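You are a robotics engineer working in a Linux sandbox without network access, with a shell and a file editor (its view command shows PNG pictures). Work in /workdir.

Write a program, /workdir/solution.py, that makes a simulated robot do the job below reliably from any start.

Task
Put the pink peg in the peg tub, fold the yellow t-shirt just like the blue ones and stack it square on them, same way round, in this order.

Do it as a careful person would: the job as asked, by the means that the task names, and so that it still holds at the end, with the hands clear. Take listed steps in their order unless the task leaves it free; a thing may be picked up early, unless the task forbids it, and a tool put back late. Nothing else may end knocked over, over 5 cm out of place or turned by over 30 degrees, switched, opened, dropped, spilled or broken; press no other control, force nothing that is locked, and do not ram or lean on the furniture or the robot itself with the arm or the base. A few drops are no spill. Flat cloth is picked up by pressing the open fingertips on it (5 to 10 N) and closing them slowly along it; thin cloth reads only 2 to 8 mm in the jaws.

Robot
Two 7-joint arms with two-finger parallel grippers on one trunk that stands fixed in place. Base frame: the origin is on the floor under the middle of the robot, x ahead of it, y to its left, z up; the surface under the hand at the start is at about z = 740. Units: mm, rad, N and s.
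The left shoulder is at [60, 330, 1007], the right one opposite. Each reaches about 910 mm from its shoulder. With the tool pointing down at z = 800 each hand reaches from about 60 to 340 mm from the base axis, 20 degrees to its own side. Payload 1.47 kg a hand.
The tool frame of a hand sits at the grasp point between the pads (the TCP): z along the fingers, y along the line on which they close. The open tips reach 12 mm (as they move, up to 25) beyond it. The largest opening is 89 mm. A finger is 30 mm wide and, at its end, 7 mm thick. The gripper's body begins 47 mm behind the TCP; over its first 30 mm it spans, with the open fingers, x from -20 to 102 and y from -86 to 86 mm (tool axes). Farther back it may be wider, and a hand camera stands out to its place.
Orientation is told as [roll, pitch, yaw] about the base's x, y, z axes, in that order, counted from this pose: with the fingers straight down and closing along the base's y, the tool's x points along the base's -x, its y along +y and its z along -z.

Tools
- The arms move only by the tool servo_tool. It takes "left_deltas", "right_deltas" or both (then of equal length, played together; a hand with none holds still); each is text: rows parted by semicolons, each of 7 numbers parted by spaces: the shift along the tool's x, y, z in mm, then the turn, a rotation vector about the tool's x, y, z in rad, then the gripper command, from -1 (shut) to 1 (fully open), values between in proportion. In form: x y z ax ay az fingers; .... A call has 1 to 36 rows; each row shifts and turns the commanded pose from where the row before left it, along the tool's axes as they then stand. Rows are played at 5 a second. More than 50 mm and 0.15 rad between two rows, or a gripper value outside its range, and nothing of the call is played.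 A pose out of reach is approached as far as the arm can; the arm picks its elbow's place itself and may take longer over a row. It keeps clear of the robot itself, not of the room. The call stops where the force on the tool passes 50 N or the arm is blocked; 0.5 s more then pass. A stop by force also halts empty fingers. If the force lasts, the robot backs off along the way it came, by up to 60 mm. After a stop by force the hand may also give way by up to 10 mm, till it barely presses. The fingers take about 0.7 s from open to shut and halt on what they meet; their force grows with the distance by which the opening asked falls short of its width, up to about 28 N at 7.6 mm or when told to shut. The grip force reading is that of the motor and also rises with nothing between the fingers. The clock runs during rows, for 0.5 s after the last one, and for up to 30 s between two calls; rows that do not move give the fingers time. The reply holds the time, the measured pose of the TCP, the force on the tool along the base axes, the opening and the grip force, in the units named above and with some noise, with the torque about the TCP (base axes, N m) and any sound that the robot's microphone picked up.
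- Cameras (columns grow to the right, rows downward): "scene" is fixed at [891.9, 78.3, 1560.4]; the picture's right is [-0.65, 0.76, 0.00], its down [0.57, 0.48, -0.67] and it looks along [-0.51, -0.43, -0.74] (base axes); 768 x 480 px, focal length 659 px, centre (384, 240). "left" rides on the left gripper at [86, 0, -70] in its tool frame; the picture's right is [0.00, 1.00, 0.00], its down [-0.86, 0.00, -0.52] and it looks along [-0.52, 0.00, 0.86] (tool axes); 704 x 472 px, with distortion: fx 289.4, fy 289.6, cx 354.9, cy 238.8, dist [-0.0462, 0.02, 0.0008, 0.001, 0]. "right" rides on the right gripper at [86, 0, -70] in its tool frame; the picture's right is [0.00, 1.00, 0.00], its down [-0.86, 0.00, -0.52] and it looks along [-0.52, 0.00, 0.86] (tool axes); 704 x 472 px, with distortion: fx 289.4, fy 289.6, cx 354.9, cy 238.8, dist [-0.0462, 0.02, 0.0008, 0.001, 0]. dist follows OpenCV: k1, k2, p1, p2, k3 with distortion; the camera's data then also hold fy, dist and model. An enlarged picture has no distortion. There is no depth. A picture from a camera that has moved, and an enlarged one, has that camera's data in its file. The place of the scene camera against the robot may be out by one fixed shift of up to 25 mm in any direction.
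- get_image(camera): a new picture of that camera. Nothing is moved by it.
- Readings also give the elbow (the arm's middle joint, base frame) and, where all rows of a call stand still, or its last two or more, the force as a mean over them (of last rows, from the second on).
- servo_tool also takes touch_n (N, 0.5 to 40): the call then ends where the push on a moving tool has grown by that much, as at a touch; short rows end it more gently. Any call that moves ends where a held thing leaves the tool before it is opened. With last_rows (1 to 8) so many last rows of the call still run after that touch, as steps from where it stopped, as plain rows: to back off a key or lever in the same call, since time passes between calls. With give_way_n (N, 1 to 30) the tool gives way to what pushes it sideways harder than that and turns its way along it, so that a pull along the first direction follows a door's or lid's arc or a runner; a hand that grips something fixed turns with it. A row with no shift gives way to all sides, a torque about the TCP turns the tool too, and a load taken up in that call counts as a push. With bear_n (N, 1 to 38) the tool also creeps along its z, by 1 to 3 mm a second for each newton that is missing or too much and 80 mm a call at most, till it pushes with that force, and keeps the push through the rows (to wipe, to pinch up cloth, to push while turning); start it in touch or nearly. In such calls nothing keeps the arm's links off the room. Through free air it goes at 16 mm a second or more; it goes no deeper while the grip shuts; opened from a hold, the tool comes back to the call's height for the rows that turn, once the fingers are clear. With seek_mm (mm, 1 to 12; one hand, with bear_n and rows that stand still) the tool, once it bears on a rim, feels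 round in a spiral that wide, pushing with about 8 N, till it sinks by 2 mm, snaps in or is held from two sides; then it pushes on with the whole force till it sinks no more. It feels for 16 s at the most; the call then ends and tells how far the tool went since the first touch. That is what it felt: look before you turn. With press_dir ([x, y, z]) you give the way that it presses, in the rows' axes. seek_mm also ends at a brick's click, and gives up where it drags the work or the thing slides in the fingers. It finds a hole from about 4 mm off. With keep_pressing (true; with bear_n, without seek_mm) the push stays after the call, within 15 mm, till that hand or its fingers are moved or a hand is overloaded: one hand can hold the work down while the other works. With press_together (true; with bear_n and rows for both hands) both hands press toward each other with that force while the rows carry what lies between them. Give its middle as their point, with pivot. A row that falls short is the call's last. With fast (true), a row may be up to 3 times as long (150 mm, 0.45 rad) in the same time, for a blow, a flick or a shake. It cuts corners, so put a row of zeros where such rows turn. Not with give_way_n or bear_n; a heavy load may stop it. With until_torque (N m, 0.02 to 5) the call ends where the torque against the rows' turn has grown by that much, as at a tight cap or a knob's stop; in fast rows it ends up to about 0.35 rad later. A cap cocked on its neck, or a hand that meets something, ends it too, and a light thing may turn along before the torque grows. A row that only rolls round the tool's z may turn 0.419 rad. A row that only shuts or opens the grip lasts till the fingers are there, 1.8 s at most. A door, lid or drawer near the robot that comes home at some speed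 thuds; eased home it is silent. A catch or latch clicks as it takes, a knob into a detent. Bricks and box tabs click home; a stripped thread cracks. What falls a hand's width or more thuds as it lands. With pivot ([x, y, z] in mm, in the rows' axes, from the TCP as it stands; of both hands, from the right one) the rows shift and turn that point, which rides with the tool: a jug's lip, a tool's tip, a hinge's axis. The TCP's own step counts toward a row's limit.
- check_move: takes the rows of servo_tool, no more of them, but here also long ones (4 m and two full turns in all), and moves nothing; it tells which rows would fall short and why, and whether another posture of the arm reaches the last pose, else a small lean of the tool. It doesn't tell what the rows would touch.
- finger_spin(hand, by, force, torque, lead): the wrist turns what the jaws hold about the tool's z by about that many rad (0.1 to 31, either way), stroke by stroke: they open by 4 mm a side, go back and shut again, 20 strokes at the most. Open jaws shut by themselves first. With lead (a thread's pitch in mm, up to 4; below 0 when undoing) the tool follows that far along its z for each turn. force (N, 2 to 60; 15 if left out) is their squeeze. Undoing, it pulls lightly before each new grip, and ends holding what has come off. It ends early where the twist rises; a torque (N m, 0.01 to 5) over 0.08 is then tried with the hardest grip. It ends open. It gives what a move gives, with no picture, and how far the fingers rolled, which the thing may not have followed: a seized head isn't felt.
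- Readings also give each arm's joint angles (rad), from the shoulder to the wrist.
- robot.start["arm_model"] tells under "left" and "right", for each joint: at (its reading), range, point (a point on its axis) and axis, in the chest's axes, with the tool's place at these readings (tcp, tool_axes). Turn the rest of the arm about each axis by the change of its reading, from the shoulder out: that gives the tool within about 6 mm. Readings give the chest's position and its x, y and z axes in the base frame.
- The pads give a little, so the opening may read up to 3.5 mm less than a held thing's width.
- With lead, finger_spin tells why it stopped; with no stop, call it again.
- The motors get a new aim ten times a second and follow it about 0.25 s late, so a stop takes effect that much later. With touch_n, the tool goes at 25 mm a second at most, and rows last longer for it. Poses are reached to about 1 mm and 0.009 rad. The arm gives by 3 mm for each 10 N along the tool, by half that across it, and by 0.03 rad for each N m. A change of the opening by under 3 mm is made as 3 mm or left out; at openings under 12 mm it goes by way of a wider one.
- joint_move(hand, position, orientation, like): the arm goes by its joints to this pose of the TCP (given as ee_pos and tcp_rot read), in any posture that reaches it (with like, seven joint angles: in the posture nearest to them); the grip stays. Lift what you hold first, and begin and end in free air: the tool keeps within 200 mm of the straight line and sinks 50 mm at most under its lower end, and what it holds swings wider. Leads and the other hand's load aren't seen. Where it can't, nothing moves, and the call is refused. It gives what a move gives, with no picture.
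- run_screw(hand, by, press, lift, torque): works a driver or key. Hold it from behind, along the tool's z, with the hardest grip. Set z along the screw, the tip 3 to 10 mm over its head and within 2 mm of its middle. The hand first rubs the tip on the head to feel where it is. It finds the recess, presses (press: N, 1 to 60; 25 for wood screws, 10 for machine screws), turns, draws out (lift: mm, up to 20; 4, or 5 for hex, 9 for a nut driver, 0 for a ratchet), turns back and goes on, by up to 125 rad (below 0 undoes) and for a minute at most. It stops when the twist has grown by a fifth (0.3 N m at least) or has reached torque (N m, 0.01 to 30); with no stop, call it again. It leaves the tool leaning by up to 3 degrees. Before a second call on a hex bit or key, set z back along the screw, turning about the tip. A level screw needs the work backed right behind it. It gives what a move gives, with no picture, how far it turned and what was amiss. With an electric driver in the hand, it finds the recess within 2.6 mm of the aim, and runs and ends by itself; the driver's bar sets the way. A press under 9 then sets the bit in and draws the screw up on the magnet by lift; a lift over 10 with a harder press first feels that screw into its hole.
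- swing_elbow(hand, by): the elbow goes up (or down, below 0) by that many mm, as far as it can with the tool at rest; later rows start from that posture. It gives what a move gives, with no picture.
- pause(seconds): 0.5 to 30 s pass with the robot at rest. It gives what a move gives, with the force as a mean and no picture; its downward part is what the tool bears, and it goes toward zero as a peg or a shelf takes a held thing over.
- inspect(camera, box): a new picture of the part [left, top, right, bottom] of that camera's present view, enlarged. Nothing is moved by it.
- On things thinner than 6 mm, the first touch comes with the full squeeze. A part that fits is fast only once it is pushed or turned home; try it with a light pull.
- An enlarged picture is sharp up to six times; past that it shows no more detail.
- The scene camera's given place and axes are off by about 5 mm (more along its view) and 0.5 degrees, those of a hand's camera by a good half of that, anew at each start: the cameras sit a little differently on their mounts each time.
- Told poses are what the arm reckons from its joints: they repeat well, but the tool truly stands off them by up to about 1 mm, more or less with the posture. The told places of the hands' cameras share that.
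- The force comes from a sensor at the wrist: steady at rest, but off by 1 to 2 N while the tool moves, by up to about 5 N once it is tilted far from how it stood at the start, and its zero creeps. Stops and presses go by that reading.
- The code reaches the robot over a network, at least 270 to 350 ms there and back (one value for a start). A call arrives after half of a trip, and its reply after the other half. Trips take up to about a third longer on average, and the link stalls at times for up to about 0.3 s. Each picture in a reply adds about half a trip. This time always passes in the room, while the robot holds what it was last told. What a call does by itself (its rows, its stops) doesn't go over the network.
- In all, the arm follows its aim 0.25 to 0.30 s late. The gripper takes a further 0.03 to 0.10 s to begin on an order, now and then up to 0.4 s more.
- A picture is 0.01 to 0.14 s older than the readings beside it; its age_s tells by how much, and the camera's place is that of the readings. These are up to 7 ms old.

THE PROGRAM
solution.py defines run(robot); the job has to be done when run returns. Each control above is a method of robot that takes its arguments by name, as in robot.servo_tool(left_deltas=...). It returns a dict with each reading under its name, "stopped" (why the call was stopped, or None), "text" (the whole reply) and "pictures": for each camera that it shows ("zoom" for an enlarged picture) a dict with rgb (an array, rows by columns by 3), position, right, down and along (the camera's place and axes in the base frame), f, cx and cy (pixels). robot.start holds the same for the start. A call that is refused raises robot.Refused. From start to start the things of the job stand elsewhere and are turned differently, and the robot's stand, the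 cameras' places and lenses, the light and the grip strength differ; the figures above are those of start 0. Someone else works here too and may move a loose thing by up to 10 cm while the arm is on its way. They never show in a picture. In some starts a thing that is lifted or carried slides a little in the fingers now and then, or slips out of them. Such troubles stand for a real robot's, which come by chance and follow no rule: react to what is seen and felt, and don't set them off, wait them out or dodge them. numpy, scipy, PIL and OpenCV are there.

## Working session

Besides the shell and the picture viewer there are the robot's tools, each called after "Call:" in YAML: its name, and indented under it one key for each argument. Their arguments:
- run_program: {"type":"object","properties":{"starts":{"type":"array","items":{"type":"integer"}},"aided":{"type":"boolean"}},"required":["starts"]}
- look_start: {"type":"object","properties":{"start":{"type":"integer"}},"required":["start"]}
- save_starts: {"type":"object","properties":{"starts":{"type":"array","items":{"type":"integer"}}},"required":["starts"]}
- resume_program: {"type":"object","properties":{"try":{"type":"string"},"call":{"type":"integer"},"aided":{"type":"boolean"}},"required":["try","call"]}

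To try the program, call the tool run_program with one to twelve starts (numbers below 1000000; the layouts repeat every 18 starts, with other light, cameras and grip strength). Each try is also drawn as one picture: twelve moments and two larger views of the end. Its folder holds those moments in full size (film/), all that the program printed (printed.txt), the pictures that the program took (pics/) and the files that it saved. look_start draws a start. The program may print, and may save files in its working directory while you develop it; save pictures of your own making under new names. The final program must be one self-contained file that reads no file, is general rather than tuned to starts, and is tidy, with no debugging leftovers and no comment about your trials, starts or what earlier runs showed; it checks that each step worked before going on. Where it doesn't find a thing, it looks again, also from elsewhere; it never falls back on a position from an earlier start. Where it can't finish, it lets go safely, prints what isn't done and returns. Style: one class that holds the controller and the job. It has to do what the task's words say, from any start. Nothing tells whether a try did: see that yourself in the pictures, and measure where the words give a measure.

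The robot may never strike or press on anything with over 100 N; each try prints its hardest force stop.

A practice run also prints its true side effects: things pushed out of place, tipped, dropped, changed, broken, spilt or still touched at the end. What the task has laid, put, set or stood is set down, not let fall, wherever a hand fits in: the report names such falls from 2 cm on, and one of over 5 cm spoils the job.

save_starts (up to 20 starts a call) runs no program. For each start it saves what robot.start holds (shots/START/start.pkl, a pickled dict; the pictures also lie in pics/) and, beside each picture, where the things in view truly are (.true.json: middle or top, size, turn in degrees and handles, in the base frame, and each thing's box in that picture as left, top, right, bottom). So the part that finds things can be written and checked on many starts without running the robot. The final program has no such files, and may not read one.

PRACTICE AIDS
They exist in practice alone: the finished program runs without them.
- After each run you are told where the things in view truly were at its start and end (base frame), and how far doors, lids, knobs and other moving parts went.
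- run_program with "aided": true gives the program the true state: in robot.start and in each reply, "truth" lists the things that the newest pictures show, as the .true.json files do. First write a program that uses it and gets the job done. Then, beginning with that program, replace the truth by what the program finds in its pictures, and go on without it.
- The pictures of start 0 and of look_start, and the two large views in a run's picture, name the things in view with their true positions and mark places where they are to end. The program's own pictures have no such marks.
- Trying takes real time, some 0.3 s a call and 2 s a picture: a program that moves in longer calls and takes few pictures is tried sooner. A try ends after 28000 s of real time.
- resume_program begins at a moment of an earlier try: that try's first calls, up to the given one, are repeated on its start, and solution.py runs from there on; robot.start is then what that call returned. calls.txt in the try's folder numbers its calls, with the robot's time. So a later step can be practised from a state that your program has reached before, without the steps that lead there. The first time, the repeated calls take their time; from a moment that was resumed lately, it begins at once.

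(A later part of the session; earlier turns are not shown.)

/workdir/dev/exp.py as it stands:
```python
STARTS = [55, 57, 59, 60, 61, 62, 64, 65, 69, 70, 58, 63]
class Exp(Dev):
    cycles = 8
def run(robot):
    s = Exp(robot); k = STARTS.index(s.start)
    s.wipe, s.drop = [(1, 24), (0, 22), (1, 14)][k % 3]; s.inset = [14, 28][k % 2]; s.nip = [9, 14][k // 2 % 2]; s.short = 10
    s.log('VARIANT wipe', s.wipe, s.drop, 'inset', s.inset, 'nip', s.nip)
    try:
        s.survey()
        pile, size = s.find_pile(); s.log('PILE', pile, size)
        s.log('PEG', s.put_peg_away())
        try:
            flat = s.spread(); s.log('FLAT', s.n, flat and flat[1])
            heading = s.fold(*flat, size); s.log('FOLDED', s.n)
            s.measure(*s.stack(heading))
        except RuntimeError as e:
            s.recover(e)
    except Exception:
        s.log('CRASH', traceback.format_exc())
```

View /tmp/m.png

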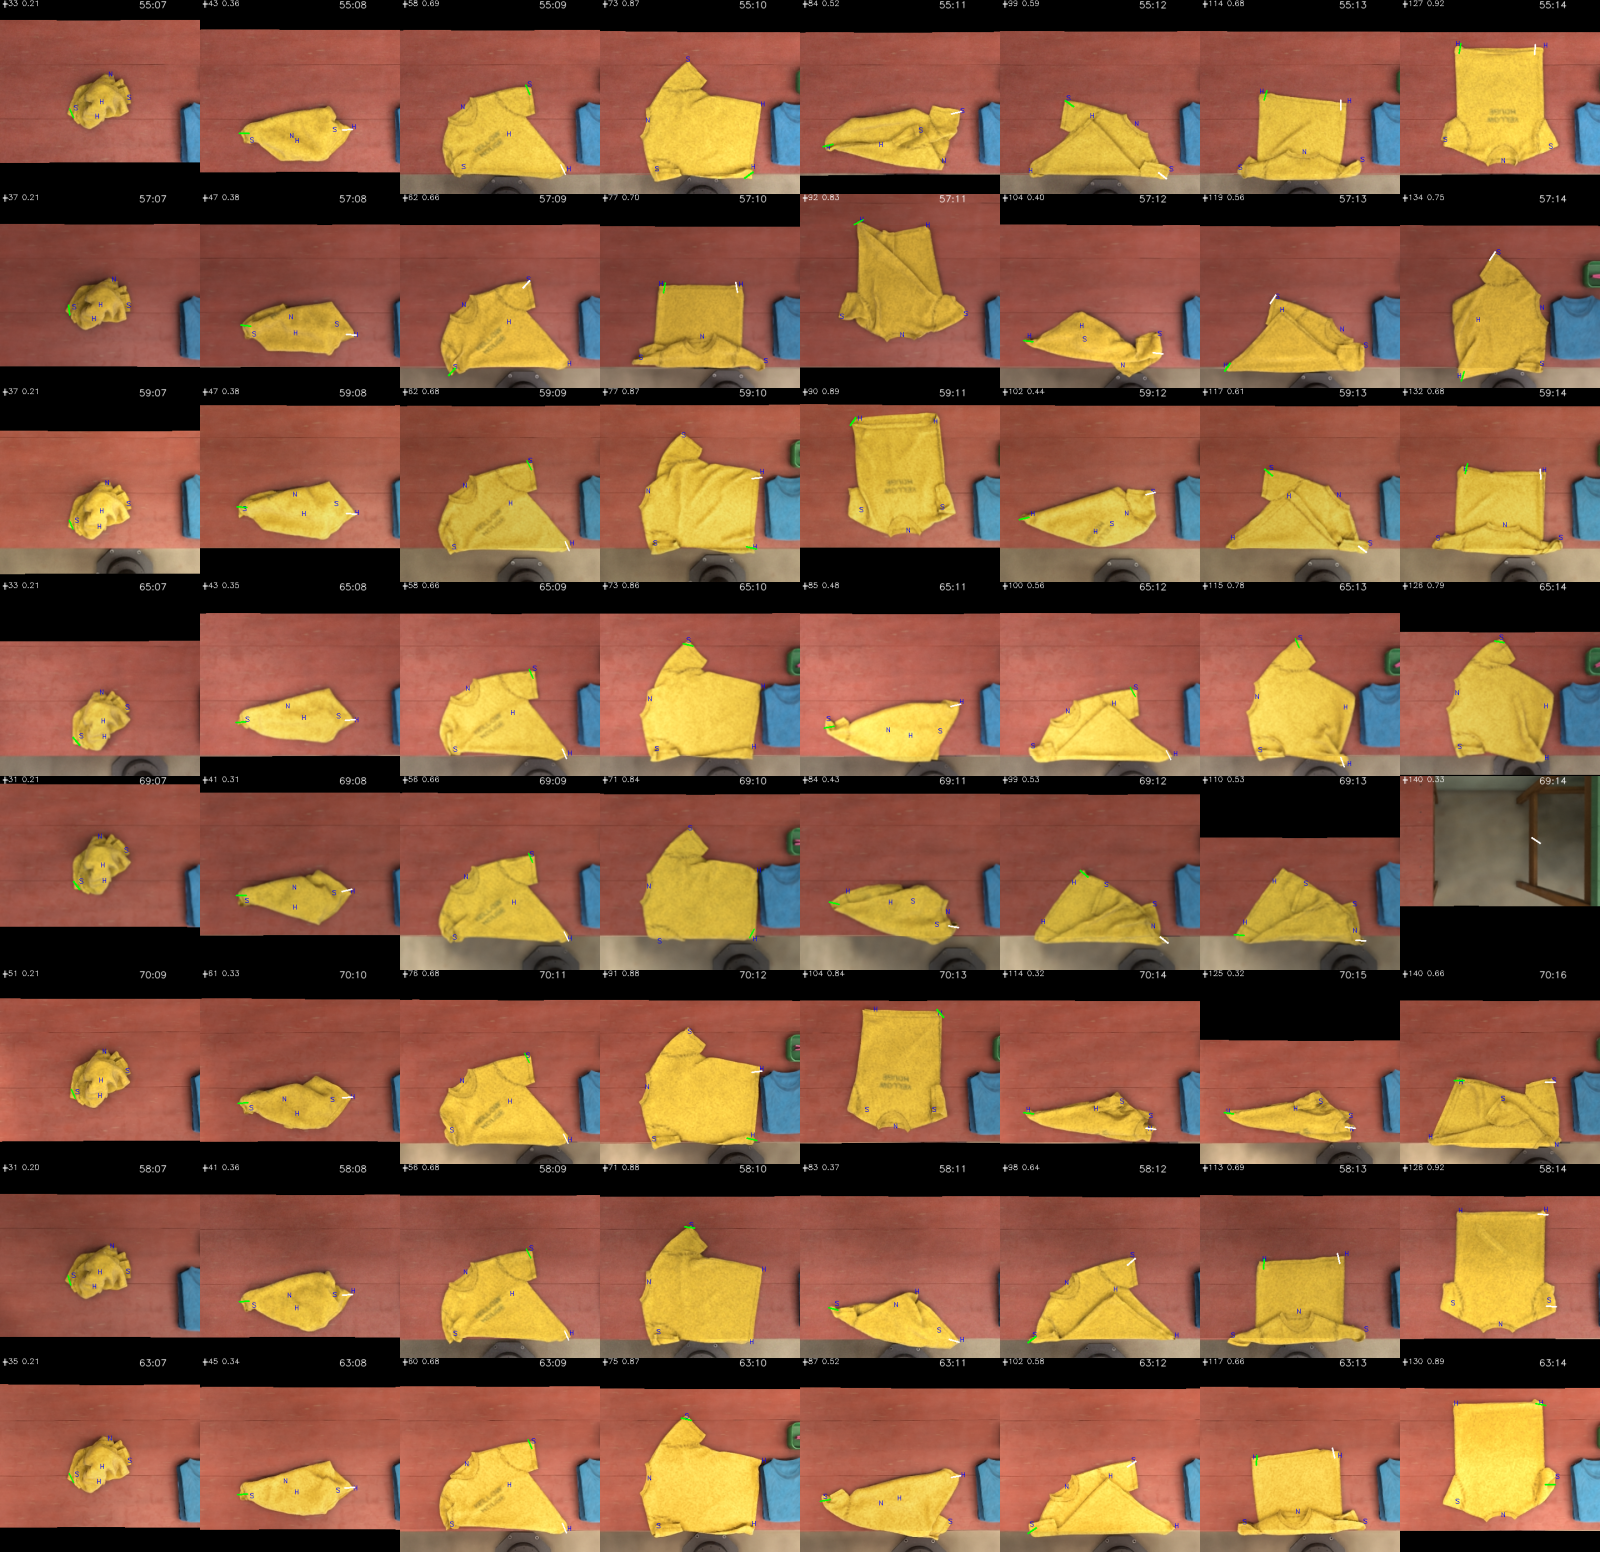

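```bash
cd /workdir; ls; ls dev; wc -l dev/core.py dev/exp.py dev/wrap.py; cat dev/core.py | sed -n 1,420p
```

```text
dev
pics
runs
shots
solution.py
start0
__pycache__
build.sh
colstat.py
core.py
core_013.py
core_014.py
core_023.py
ed.py
exp.py
exp_014.py
exp_023.py
geo.py
lib.py
mock.py
mont.py
offline.py
one.py
seq.py
snaps.py
wrap.py
  889 dev/core.py
   19 dev/exp.py
   71 dev/wrap.py
  979 total
"""Puts the peg in its tub, then spreads, folds and stacks the yellow t-shirt."""
import itertools

import cv2
import numpy as np
from scipy.spatial.transform import Rotation

PI = np.pi
LEFT, RIGHT = HANDS = ('left', 'right')
TABLE = 740.0                       # height of the table top
TIP = 24.3                          # from the TCP to the tips of nearly shut fingers
REACH = 634.0                       # longest distance from shoulder to wrist that is asked for
DOWN = np.diag([-1.0, 1.0, -1.0])   # tool axes at zero roll, pitch and yaw
UP = np.array([0, 0, 1.0, 0, 0, 0])
CELL = 2.0                          # the table map: rows run along x, columns along y
MAP_X, MAP_Y = np.arange(200, 1100, CELL), np.arange(-1000, 1000, CELL)
HUES = {'yellow': (30, 75, 115), 'green': (85, 170, 60), 'blue': (180, 240, 75),
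        'pink': (295, 354, 80), 'red': (357, 384, 80)}      # hue from, hue to, least saturation
LEAST_AREA = {'yellow': 6000, 'green': 3500, 'blue': 15000, 'pink': 350, 'red': 40000}
BODY, LENGTH = 312.0, 442.0         # width and length of the spread shirt's body
PILE = 42.0                         # height of the pile


class ShirtJob:
    """A pose is (x, y, z of the fingertips, yaw, lean toward x, lean toward y)."""

    def __init__(self, robot):
        self.robot = robot
        self.now = robot.start
        chest, axes = np.array(self.now['chest position']), np.array(self.now['chest axes'])
        self.shoulder = {h: chest + np.array(self.now['arm_model'][h]['point'][1]) @ axes for h in HANDS}
        self.grip = dict.fromkeys(HANDS, 89.0)
        self.seen = {}              # colour -> table points of that thing, as last seen
        self.edge = np.inf          # x of the table's near edge

    # ------------------------------------------------------------------ geometry

    @staticmethod
    def unit(v):
        return np.asarray(v, float) / (np.linalg.norm(v) + 1e-9)

    @staticmethod
    def heading(v):
        return np.arctan2(v[1], v[0])

    @staticmethod
    def along(angle):
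        return np.array([np.cos(angle), np.sin(angle)])

    @staticmethod
    def wrap(angle):
        return (angle + PI) % (2 * PI) - PI

    @staticmethod
    def axes(pose):
        lean, yaw = Rotation.from_rotvec([[pose[5], -pose[4], 0], [0, 0, pose[3]]]).as_matrix()
        return lean @ yaw @ DOWN

    def tcp(self, pose):
        return pose[:3] - TIP * self.axes(pose)[:, 2]

    def bearing(self, hand, xy):
        return self.heading(np.asarray(xy)[:2] - self.shoulder[hand][:2])

    def reaches(self, hand, pose):
        tool = self.axes(pose)[:, 2]
        wrist = pose[:3] - (247 + TIP) * tool - self.shoulder[hand]
        depth = wrist @ tool
        return np.hypot(depth, np.linalg.norm(wrist - depth * tool) - 76) < REACH

    def leaning(self, hand, xy, z, yaw=PI, base=(0, 0)):
        """The pose that leans away from the shoulder, from a base lean on, as little as the reach asks; or None."""
        bearing = self.bearing(hand, xy)
        yaw = bearing + PI + np.clip(yaw - bearing - PI, -2.3, 2.3)
        for lean in np.arange(0, 1.51, 0.05):
            pose = np.array([*xy, z, yaw, *(base + lean * self.along(bearing))])
            if self.reaches(hand, pose):
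                return pose
        return None

    def within_reach(self, hand, pose):
        """The pose itself, or one that leans more or falls a little short of it."""
        if pose is not None and self.reaches(hand, pose):
            return pose
        for short in [] if pose is None else range(0, 26, 5):
            xy = pose[:2] - short * self.along(self.bearing(hand, pose))
            nearer = self.leaning(hand, xy, pose[2], pose[3], pose[4:])
            if nearer is not None and (self.tilt(nearer) < 1 or short == 25):
                return nearer
        raise RuntimeError(f'a pose is out of the {hand} arm\'s reach')

    @staticmethod
    def shifted(pose, shift, height=0):
        return pose + np.array([*shift, height, 0, 0, 0])

    def backed(self, pose, distance):
        return pose - np.array([*(distance * self.axes(pose)[:, 2]), 0, 0, 0])

    def lifted_clear(self, pose, floor):
        """The pose, raised as far as the gripper's body needs to stay off the floor."""
        body = np.array([(x, y, -47 - TIP) for x in (-20, 102) for y in (-70, 70)]) @ self.axes(pose)[2]
        return pose + max(floor + 6 - pose[2] - body.min(), 0) * UP

    def carried(self, poses, place, height, turn=0.0):
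        """Two poses moved as one: their middle goes to place, and they are raised and turned."""
        middle = np.mean([p[:2] for p in poses.values()], 0)
        spin = np.stack([self.along(turn), self.along(turn + PI / 2)], 1)
        return {h: np.array([*(place + spin @ (p[:2] - middle)), p[2] + height, p[3] + turn, *(spin @ p[4:])])
                for h, p in poses.items()}

    def pinch_pose(self, hand, xy, closing, freedom=1.5, z=TABLE + 3, least_tilt=0.0):
        """A pose with the fingertips at xy that closes about along the given heading, or None."""
        options = []
        bearing = self.bearing(hand, xy)
        for turn in np.arange(-freedom, freedom + 0.01, 0.1):
            yaw = bearing + PI / 2 + (closing + turn - bearing - PI) % PI
            outward, across = -self.along(yaw), self.along(yaw + PI / 2)
            for roll in (0, 0.15 * np.sign(across @ self.along(bearing))):
                for tilt in np.arange(max(least_tilt, 0), 0.71, 0.05):
                    pose = np.array([*(xy + min(10, 80 * tilt) * outward), z + 10 * np.sin(tilt), yaw,
                                     *(tilt * outward + roll * across)])
                    if self.reaches(hand, pose + 30 * UP):
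                        options.append((0.5 * turn ** 2 + tilt ** 2 + 0.3 * tilt + abs(roll), len(options), pose))
                        break
        return min(options)[2] if options else None

    # ------------------------------------------------------------------ moving

    def call(self, tool, **arguments):
        try:
            reply = getattr(self.robot, tool)(**arguments)
        except self.robot.Refused as refusal:
            raise RuntimeError(f'{tool} was refused: {refusal}') from None
        if 'left_ee_pos' in reply:
            self.now = reply
        return reply

    def pose(self, hand):
        axes = Rotation.from_euler('xyz', self.now[hand + '_tcp_rot']).as_matrix() @ DOWN
        tips = np.array(self.now[hand + '_ee_pos']) + TIP * axes[:, 2]
        lean = self.unit(axes[:2, 2]) * np.arccos(np.clip(-axes[2, 2], -1, 1))
        yaw = self.heading(-(Rotation.from_rotvec([-lean[1], lean[0], 0]).as_matrix() @ axes)[:2, 0])
        wrist = self.now[hand + '_joint angles'][6] * (1 if hand == LEFT else -1)
        near = self.bearing(hand, tips) + PI + wrist
        return np.array([*tips, near + self.wrap(yaw - near), *lean])

    def row(self, start, end, width):
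        axes = self.axes(start)
        shift = axes.T @ (self.tcp(end) - self.tcp(start))
        turn = Rotation.from_matrix(axes.T @ self.axes(end)).as_rotvec()
        return ' '.join(f'{v:.4f}' for v in (*shift, *turn, np.clip(2 * width / 89 - 1, -1, 1)))

    def move(self, *steps, hands=None, **options):
        """Plays steps: dicts with a pose for each hand that moves, and 'grip' (mm), 'pace' (mm a row), 'rows'."""
        hands = hands or [h for h in HANDS if any(h in step for step in steps)]
        at = {h: self.pose(h) for h in hands}
        rows = {h: [] for h in hands}
        for step in steps:
            change = {h: self.within_reach(h, step[h]) - at[h] if h in step else np.zeros(6) for h in hands}
            count = step.get('rows', 1)
            for d in change.values():
                lean = np.linalg.norm(d[4:])
                count = max(count, (np.linalg.norm(d[:3]) + TIP * lean) / step.get('pace', 48),
                            np.hypot(abs(d[3]) + 0.6 * lean, lean) / (0.4 if step.get('pace', 0) > 50 else 0.14))
            count = int(np.ceil(count))
            for h, d in change.items():
                self.grip[h] = step.get('grip', self.grip[h])
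                rows[h] += [self.row(at[h] + d * i / count, at[h] + d * (i + 1) / count, self.grip[h])
                            for i in range(count)]
                at[h] = at[h] + d
        feeling = 'touch_n' in options or 'bear_n' in options
        for first in range(0, len(rows[hands[0]]), 36):
            reply = self.call('servo_tool', **options,
                              **{h + '_deltas': '; '.join(rows[h][first:first + 36]) for h in hands})
            if reply['stopped']:
                break
        if not feeling and (reply['stopped'] or any(np.linalg.norm(self.pose(h)[:3] - at[h][:3]) > 15 for h in hands)):
            raise RuntimeError(f'a move fell short ({reply["stopped"] or "no way there"})')
        return reply

    def swing(self, hand, pose):
        """Goes through free air by the joints, into the posture with the elbow up."""
        pose = self.within_reach(hand, pose)
        bearing, side = self.bearing(hand, pose), -1 if hand == LEFT else 1
        turn = Rotation.from_matrix(self.axes(pose) @ DOWN).as_euler('xyz')
        self.call('joint_move', hand=hand, position=self.tcp(pose).tolist(), orientation=turn.tolist(),
                  like=[side * bearing, 0.2, 0, 1.6, 0, 1.3, -side * (pose[3] - bearing - PI)])
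        if np.linalg.norm(self.pose(hand)[:3] - pose[:3]) > 15:
            raise RuntimeError(f'the {hand} arm did not arrive')

    def park(self, hand):
        pose = self.leaning(hand, (self.shoulder[hand][:2] + (450, 0)) * (1, 1.4), TABLE + 250)
        if np.linalg.norm(self.pose(hand)[:3] - pose[:3]) > 15:
            self.swing(hand, pose)

    # ------------------------------------------------------------------ seeing

    @staticmethod
    def project(picture, points):
        ray = points - np.array(picture['position'])
        depth = np.maximum(ray @ np.array(picture['along']), 1)
        x, y = ray @ np.array(picture['right']) / depth, ray @ np.array(picture['down']) / depth
        k1, k2, p1, p2, k3 = picture['dist']
        r2 = np.minimum(x * x + y * y, 3)
        gain = 1 + r2 * (k1 + r2 * (k2 + r2 * k3))
        return (picture['cx'] + picture['f'] * (x * gain + 2 * p1 * x * y + p2 * (r2 + 2 * x * x)),
                picture['cy'] + picture['fy'] * (y * gain + 2 * p2 * x * y + p1 * (r2 + 2 * y * y)))

    def top_view(self, picture, z):
        """The picture laid on the map at that height, and the cells that it shows clear of the fingers."""
        grid = np.stack([*np.meshgrid(MAP_X, MAP_Y, indexing='ij'), np.full((len(MAP_X), len(MAP_Y)), z)], -1)
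        u, v = (c.astype(np.float32) for c in self.project(picture, grid))
        shown = (u > 1) & (u < picture['rgb'].shape[1] - 2) & (v > 1) & (v < picture['cy'] + 40)
        return cv2.remap(np.ascontiguousarray(picture['rgb']), u, v, cv2.INTER_LINEAR) * shown[..., None], shown

    @staticmethod
    def disc(radius):
        return cv2.getStructuringElement(cv2.MORPH_ELLIPSE, (2 * radius + 1,) * 2)

    def patch(self, view, colour):
        """The largest patch of that colour in a top view, with its holes filled, or None."""
        hsv = cv2.cvtColor(view, cv2.COLOR_RGB2HSV_FULL)
        low, high, saturation = HUES[colour]
        mask = ((hsv[..., 0] * (360 / 256) - low) % 360 < high - low) & (hsv[..., 1] > saturation) & (hsv[..., 2] > 35)
        mask = cv2.morphologyEx(mask.astype(np.uint8), cv2.MORPH_CLOSE, self.disc(1))
        mask = cv2.morphologyEx(mask, cv2.MORPH_OPEN, self.disc(1))
        outlines = cv2.findContours(mask, cv2.RETR_EXTERNAL, cv2.CHAIN_APPROX_NONE)[0]
        outline = max(outlines, key=cv2.contourArea, default=None)
        if outline is None or cv2.contourArea(outline) * CELL ** 2 < LEAST_AREA[colour]:
            return None
        return cv2.drawContours(np.zeros_like(mask), [outline], 0, 1, -1)

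    @staticmethod
    def points(mask):
        return np.argwhere(mask) * CELL + (MAP_X[0], MAP_Y[0])

    @staticmethod
    def outline(mask):
        outline = cv2.findContours(mask, cv2.RETR_EXTERNAL, cv2.CHAIN_APPROX_NONE)[0][0]
        return outline[:, 0, ::-1] * CELL + (MAP_X[0], MAP_Y[0])

    def cut_off(self, mask, shown):
        return (cv2.dilate(mask, self.disc(2)) > 0) & ~shown

    def remember(self, view, shown):
        for colour in HUES:
            mask = self.patch(view, colour)
            if mask is None:
                continue
            if colour == 'red':
                near = np.percentile(self.points(mask)[:, 0], 0.3)
                beyond = shown[MAP_X < near - 12][-1:, mask.any(0)]
                self.edge = near if beyond.any() else min(self.edge, near)
            elif colour not in self.seen or not self.cut_off(mask, shown).any():
                if colour != 'blue' or mask.sum() * CELL ** 2 > 33000:
                    self.seen[colour] = self.points(mask)

    def clearance(self, xy, colours=('blue', 'green')):
        return min(np.linalg.norm(self.seen[colour][::3] - xy, axis=1).min() for colour in colours)

    def floor(self, xy):
        return TABLE + PILE * (self.clearance(xy, ['blue']) < 4)

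    def view_pose(self, hand, xy):
        """A high pose from which the hand's camera has xy in the middle of what it sees."""
        for z in (465, 420, 360, 300):
            for lean in np.arange(0.3, 0.75, 0.1):
                pose = np.array([0, xy[1], TABLE + z, PI, lean, 0])
                camera = self.axes(pose) @ (86, 0, -70 - TIP)
                pose[0] = max(xy[0] - camera[0] - (z + camera[2]) * np.tan(lean - 0.3), 330)
                if self.reaches(hand, pose):
                    return pose
        return None

    def look_from_above(self, xy, z):
        hand = LEFT if xy[1] > -60 else RIGHT
        self.park(RIGHT if hand == LEFT else LEFT)
        pose = self.view_pose(hand, np.minimum(xy, (720, 600)))
        if pose is None:
            raise RuntimeError('no view is within reach')
        self.swing(hand, pose)
        if self.grip[hand] < 89:
            self.move({'grip': 89, 'rows': 2}, hands=[hand])
        return self.top_view(self.call('get_image', camera=hand)['pictures'][hand], z)

    def find(self, colour, z=TABLE + 4, near=None):
        """Looks for a thing, first where it is expected, then all over the table; gives its patch and the view."""
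        if near is None and colour in self.seen:
            near = self.seen[colour].mean(0)
        sweep = [(x, y) for x in (560, 720) for y in (0, 450, -450)]
        for xy in ([] if near is None else [near]) + sweep:
            view, shown = self.look_from_above(xy, z)
            mask = self.patch(view, colour)
            if mask is not None:
                break
        else:
            raise RuntimeError(f'the {colour} thing is nowhere to be seen')
        for _ in range(2):
            cut = self.cut_off(mask, shown)
            if cut.any():
                more, more_shown = self.look_from_above((self.points(cut).mean(0) + self.points(mask).mean(0)) / 2, z)
                view, shown = np.where(shown[..., None], view, more), shown | more_shown
                mask = self.patch(view, colour)
        self.remember(view, shown)
        self.seen[colour] = self.points(mask)
        return mask, view

    def box(self, points):
        """Middle, heading of the long side, length and width of the least rectangle round the points."""
        middle, size, angle = cv2.minAreaRect(points.astype(np.float32))
        return np.array(middle), np.radians(angle + 90 * (size[1] > size[0])), max(size), min(size)

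    def glance(self, hand, colour, z):
        """Where that thing is in the hand's present view, or None."""
        view, _ = self.top_view(self.call('get_image', camera=hand)['pictures'][hand], z)
        mask = self.patch(view, colour)
        if mask is None:
            return None
        self.seen[colour] = self.points(mask)
        return self.box(self.seen[colour])

    # ------------------------------------------------------------------ the peg

    def peg_in_tub(self):
        tub = self.box(self.points(self.find('green', TABLE + 20)[0]))
        peg = self.box(self.points(self.find('pink', TABLE + 12)[0]))
        return np.linalg.norm(peg[0] - tub[0]) < tub[3] / 2

    def peg_pose(self, hand, box, freedom, least_tilt=0.0):
        return self.pinch_pose(hand, box[0], box[1] + PI / 2, freedom, self.floor(box[0]) + 3, least_tilt)

    @staticmethod
    def tilt(pose):
        return np.linalg.norm(pose[4:])

    def plan_peg(self, peg):
        """The hand and the pose to take the peg with, tilted much as it will have to be at the tub."""
        options = []
        for hand in HANDS:
            goal = self.peg_pose(hand, self.box(self.seen['green']), 0.5)
            pose = self.peg_pose(hand, peg, 0.6, 0 if goal is None else self.tilt(goal) - 0.2)
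            if pose is not None:
                distance = np.linalg.norm(peg[0] - self.shoulder[hand][:2])
                options.append((self.tilt(pose) + (goal is None) + distance / 5000, hand, pose))
        if not options:
            raise RuntimeError('the peg is out of reach')
        return min(options)[1:]

    def reach_for_peg(self):
        """Brings a hand over the peg, following it if it has been moved; gives the hand, its goal and the peg."""
        peg = self.box(self.seen['pink'])
        for _ in range(5):
            hand, pose = self.plan_peg(peg)
            self.park(RIGHT if hand == LEFT else LEFT)
            if np.linalg.norm((self.pose(hand) - self.backed(pose, 110)) * (1, 1, 1, 100, 0, 0)) > 60:
                self.swing(hand, self.backed(pose, 190))
            self.move({hand: self.backed(pose, 110), 'grip': 60})
            before, peg = peg, self.glance(hand, 'pink', self.floor(peg[0]) + 12)
            if peg is None:
                break
            if np.linalg.norm(peg[0] - before[0]) < 4 and abs(np.sin(peg[1] - before[1])) < 0.1:
                return hand, pose, peg
        raise RuntimeError('the peg is no longer where it was')

    def draw_peg_clear(self, hand, pose, peg):
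        """Slides the peg away from tub and pile under the shut fingertips."""
        way = max((self.along(a) for a in np.arange(0, 2 * PI, PI / 8)),
                  key=lambda d: self.clearance(peg[0] + 25 * d) + self.clearance(peg[0] + 55 * d))
        self.move({hand: pose + 55 * UP, 'grip': 0, 'rows': 4})
        self.move({hand: pose, 'pace': 4}, touch_n=3)
        if self.pose(hand)[2] < pose[2] + 22:
            self.move({hand: self.shifted(self.pose(hand), 55 * way), 'pace': 8}, bear_n=3)
        self.move({hand: self.backed(self.pose(hand) + 30 * UP, 120)})

    def take_peg(self):
        hand, pose, peg = self.reach_for_peg()
        width = 42 + 30 * abs(np.sin(pose[3] - peg[1]))
        room = min(self.clearance(peg[0] + side * (width / 2 + 4) * self.along(pose[3] + PI / 2)) for side in (1, -1))
        if room < 13 and self.floor(peg[0]) == TABLE:
            self.draw_peg_clear(hand, pose, peg)
            raise RuntimeError('the peg lay too near the tub or the pile')
        self.move({hand: pose + (30 if room > 30 else 50) * UP, 'grip': width, 'rows': 3})
        self.move({hand: pose, 'pace': 5}, touch_n=4)
        if self.pose(hand)[2] > pose[2] + 20:
            raise RuntimeError('the fingers met something beside the peg')
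        self.move({'grip': 0}, hands=[hand])
        self.move({hand: pose + 25 * UP, 'pace': 15}, {hand: self.backed(pose + 25 * UP, 140)})
        if not 7 < self.now[hand + '_grip_width'] < 30:
            raise RuntimeError('the peg is not in the hand')
        return hand, self.tilt(pose)

    def bare_spot(self):
        """A bare place on the table that both hands reach."""
        things = [colour for colour in ('yellow', 'green', 'blue') if colour in self.seen]
        spots = [np.array([x, y]) for x in np.arange(self.edge + 70, 660, 30) for y in range(-180, 210, 30)]
        return max(spots, key=lambda s: min(self.clearance(s, things), 60) - abs(s[1]) / 10), 0

    def move_peg(self):
        """Carries the peg to the tub or, where that hand can't get there, to a place for the other hand."""
        hand, tilt = self.take_peg()
        tub = self.box(self.seen['green'])
        for _ in range(4):
            pose = None if tub is None else self.peg_pose(hand, tub, 0.5, tilt - 0.2)
            if pose is None:
                pose = self.peg_pose(hand, self.bare_spot(), 1.5, tilt - 0.2)
                self.move({hand: self.backed(pose, 170), 'pace': 35})
                break
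            self.move({hand: self.backed(pose, 170), 'pace': 35})
            before, tub = tub, self.glance(hand, 'green', TABLE + 25)
            if tub is not None and np.linalg.norm(tub[0] - before[0]) < 8:
                break
        self.move({hand: pose + 55 * UP, 'pace': 30})
        self.move({hand: pose, 'pace': 4}, touch_n=3)
        self.move({'grip': 36, 'rows': 2}, {hand: pose + 55 * UP, 'pace': 25},
                  {hand: self.backed(pose + 30 * UP, 140)})

    def put_peg_away(self):
        for _ in range(9):
            try:
                if self.peg_in_tub():
```

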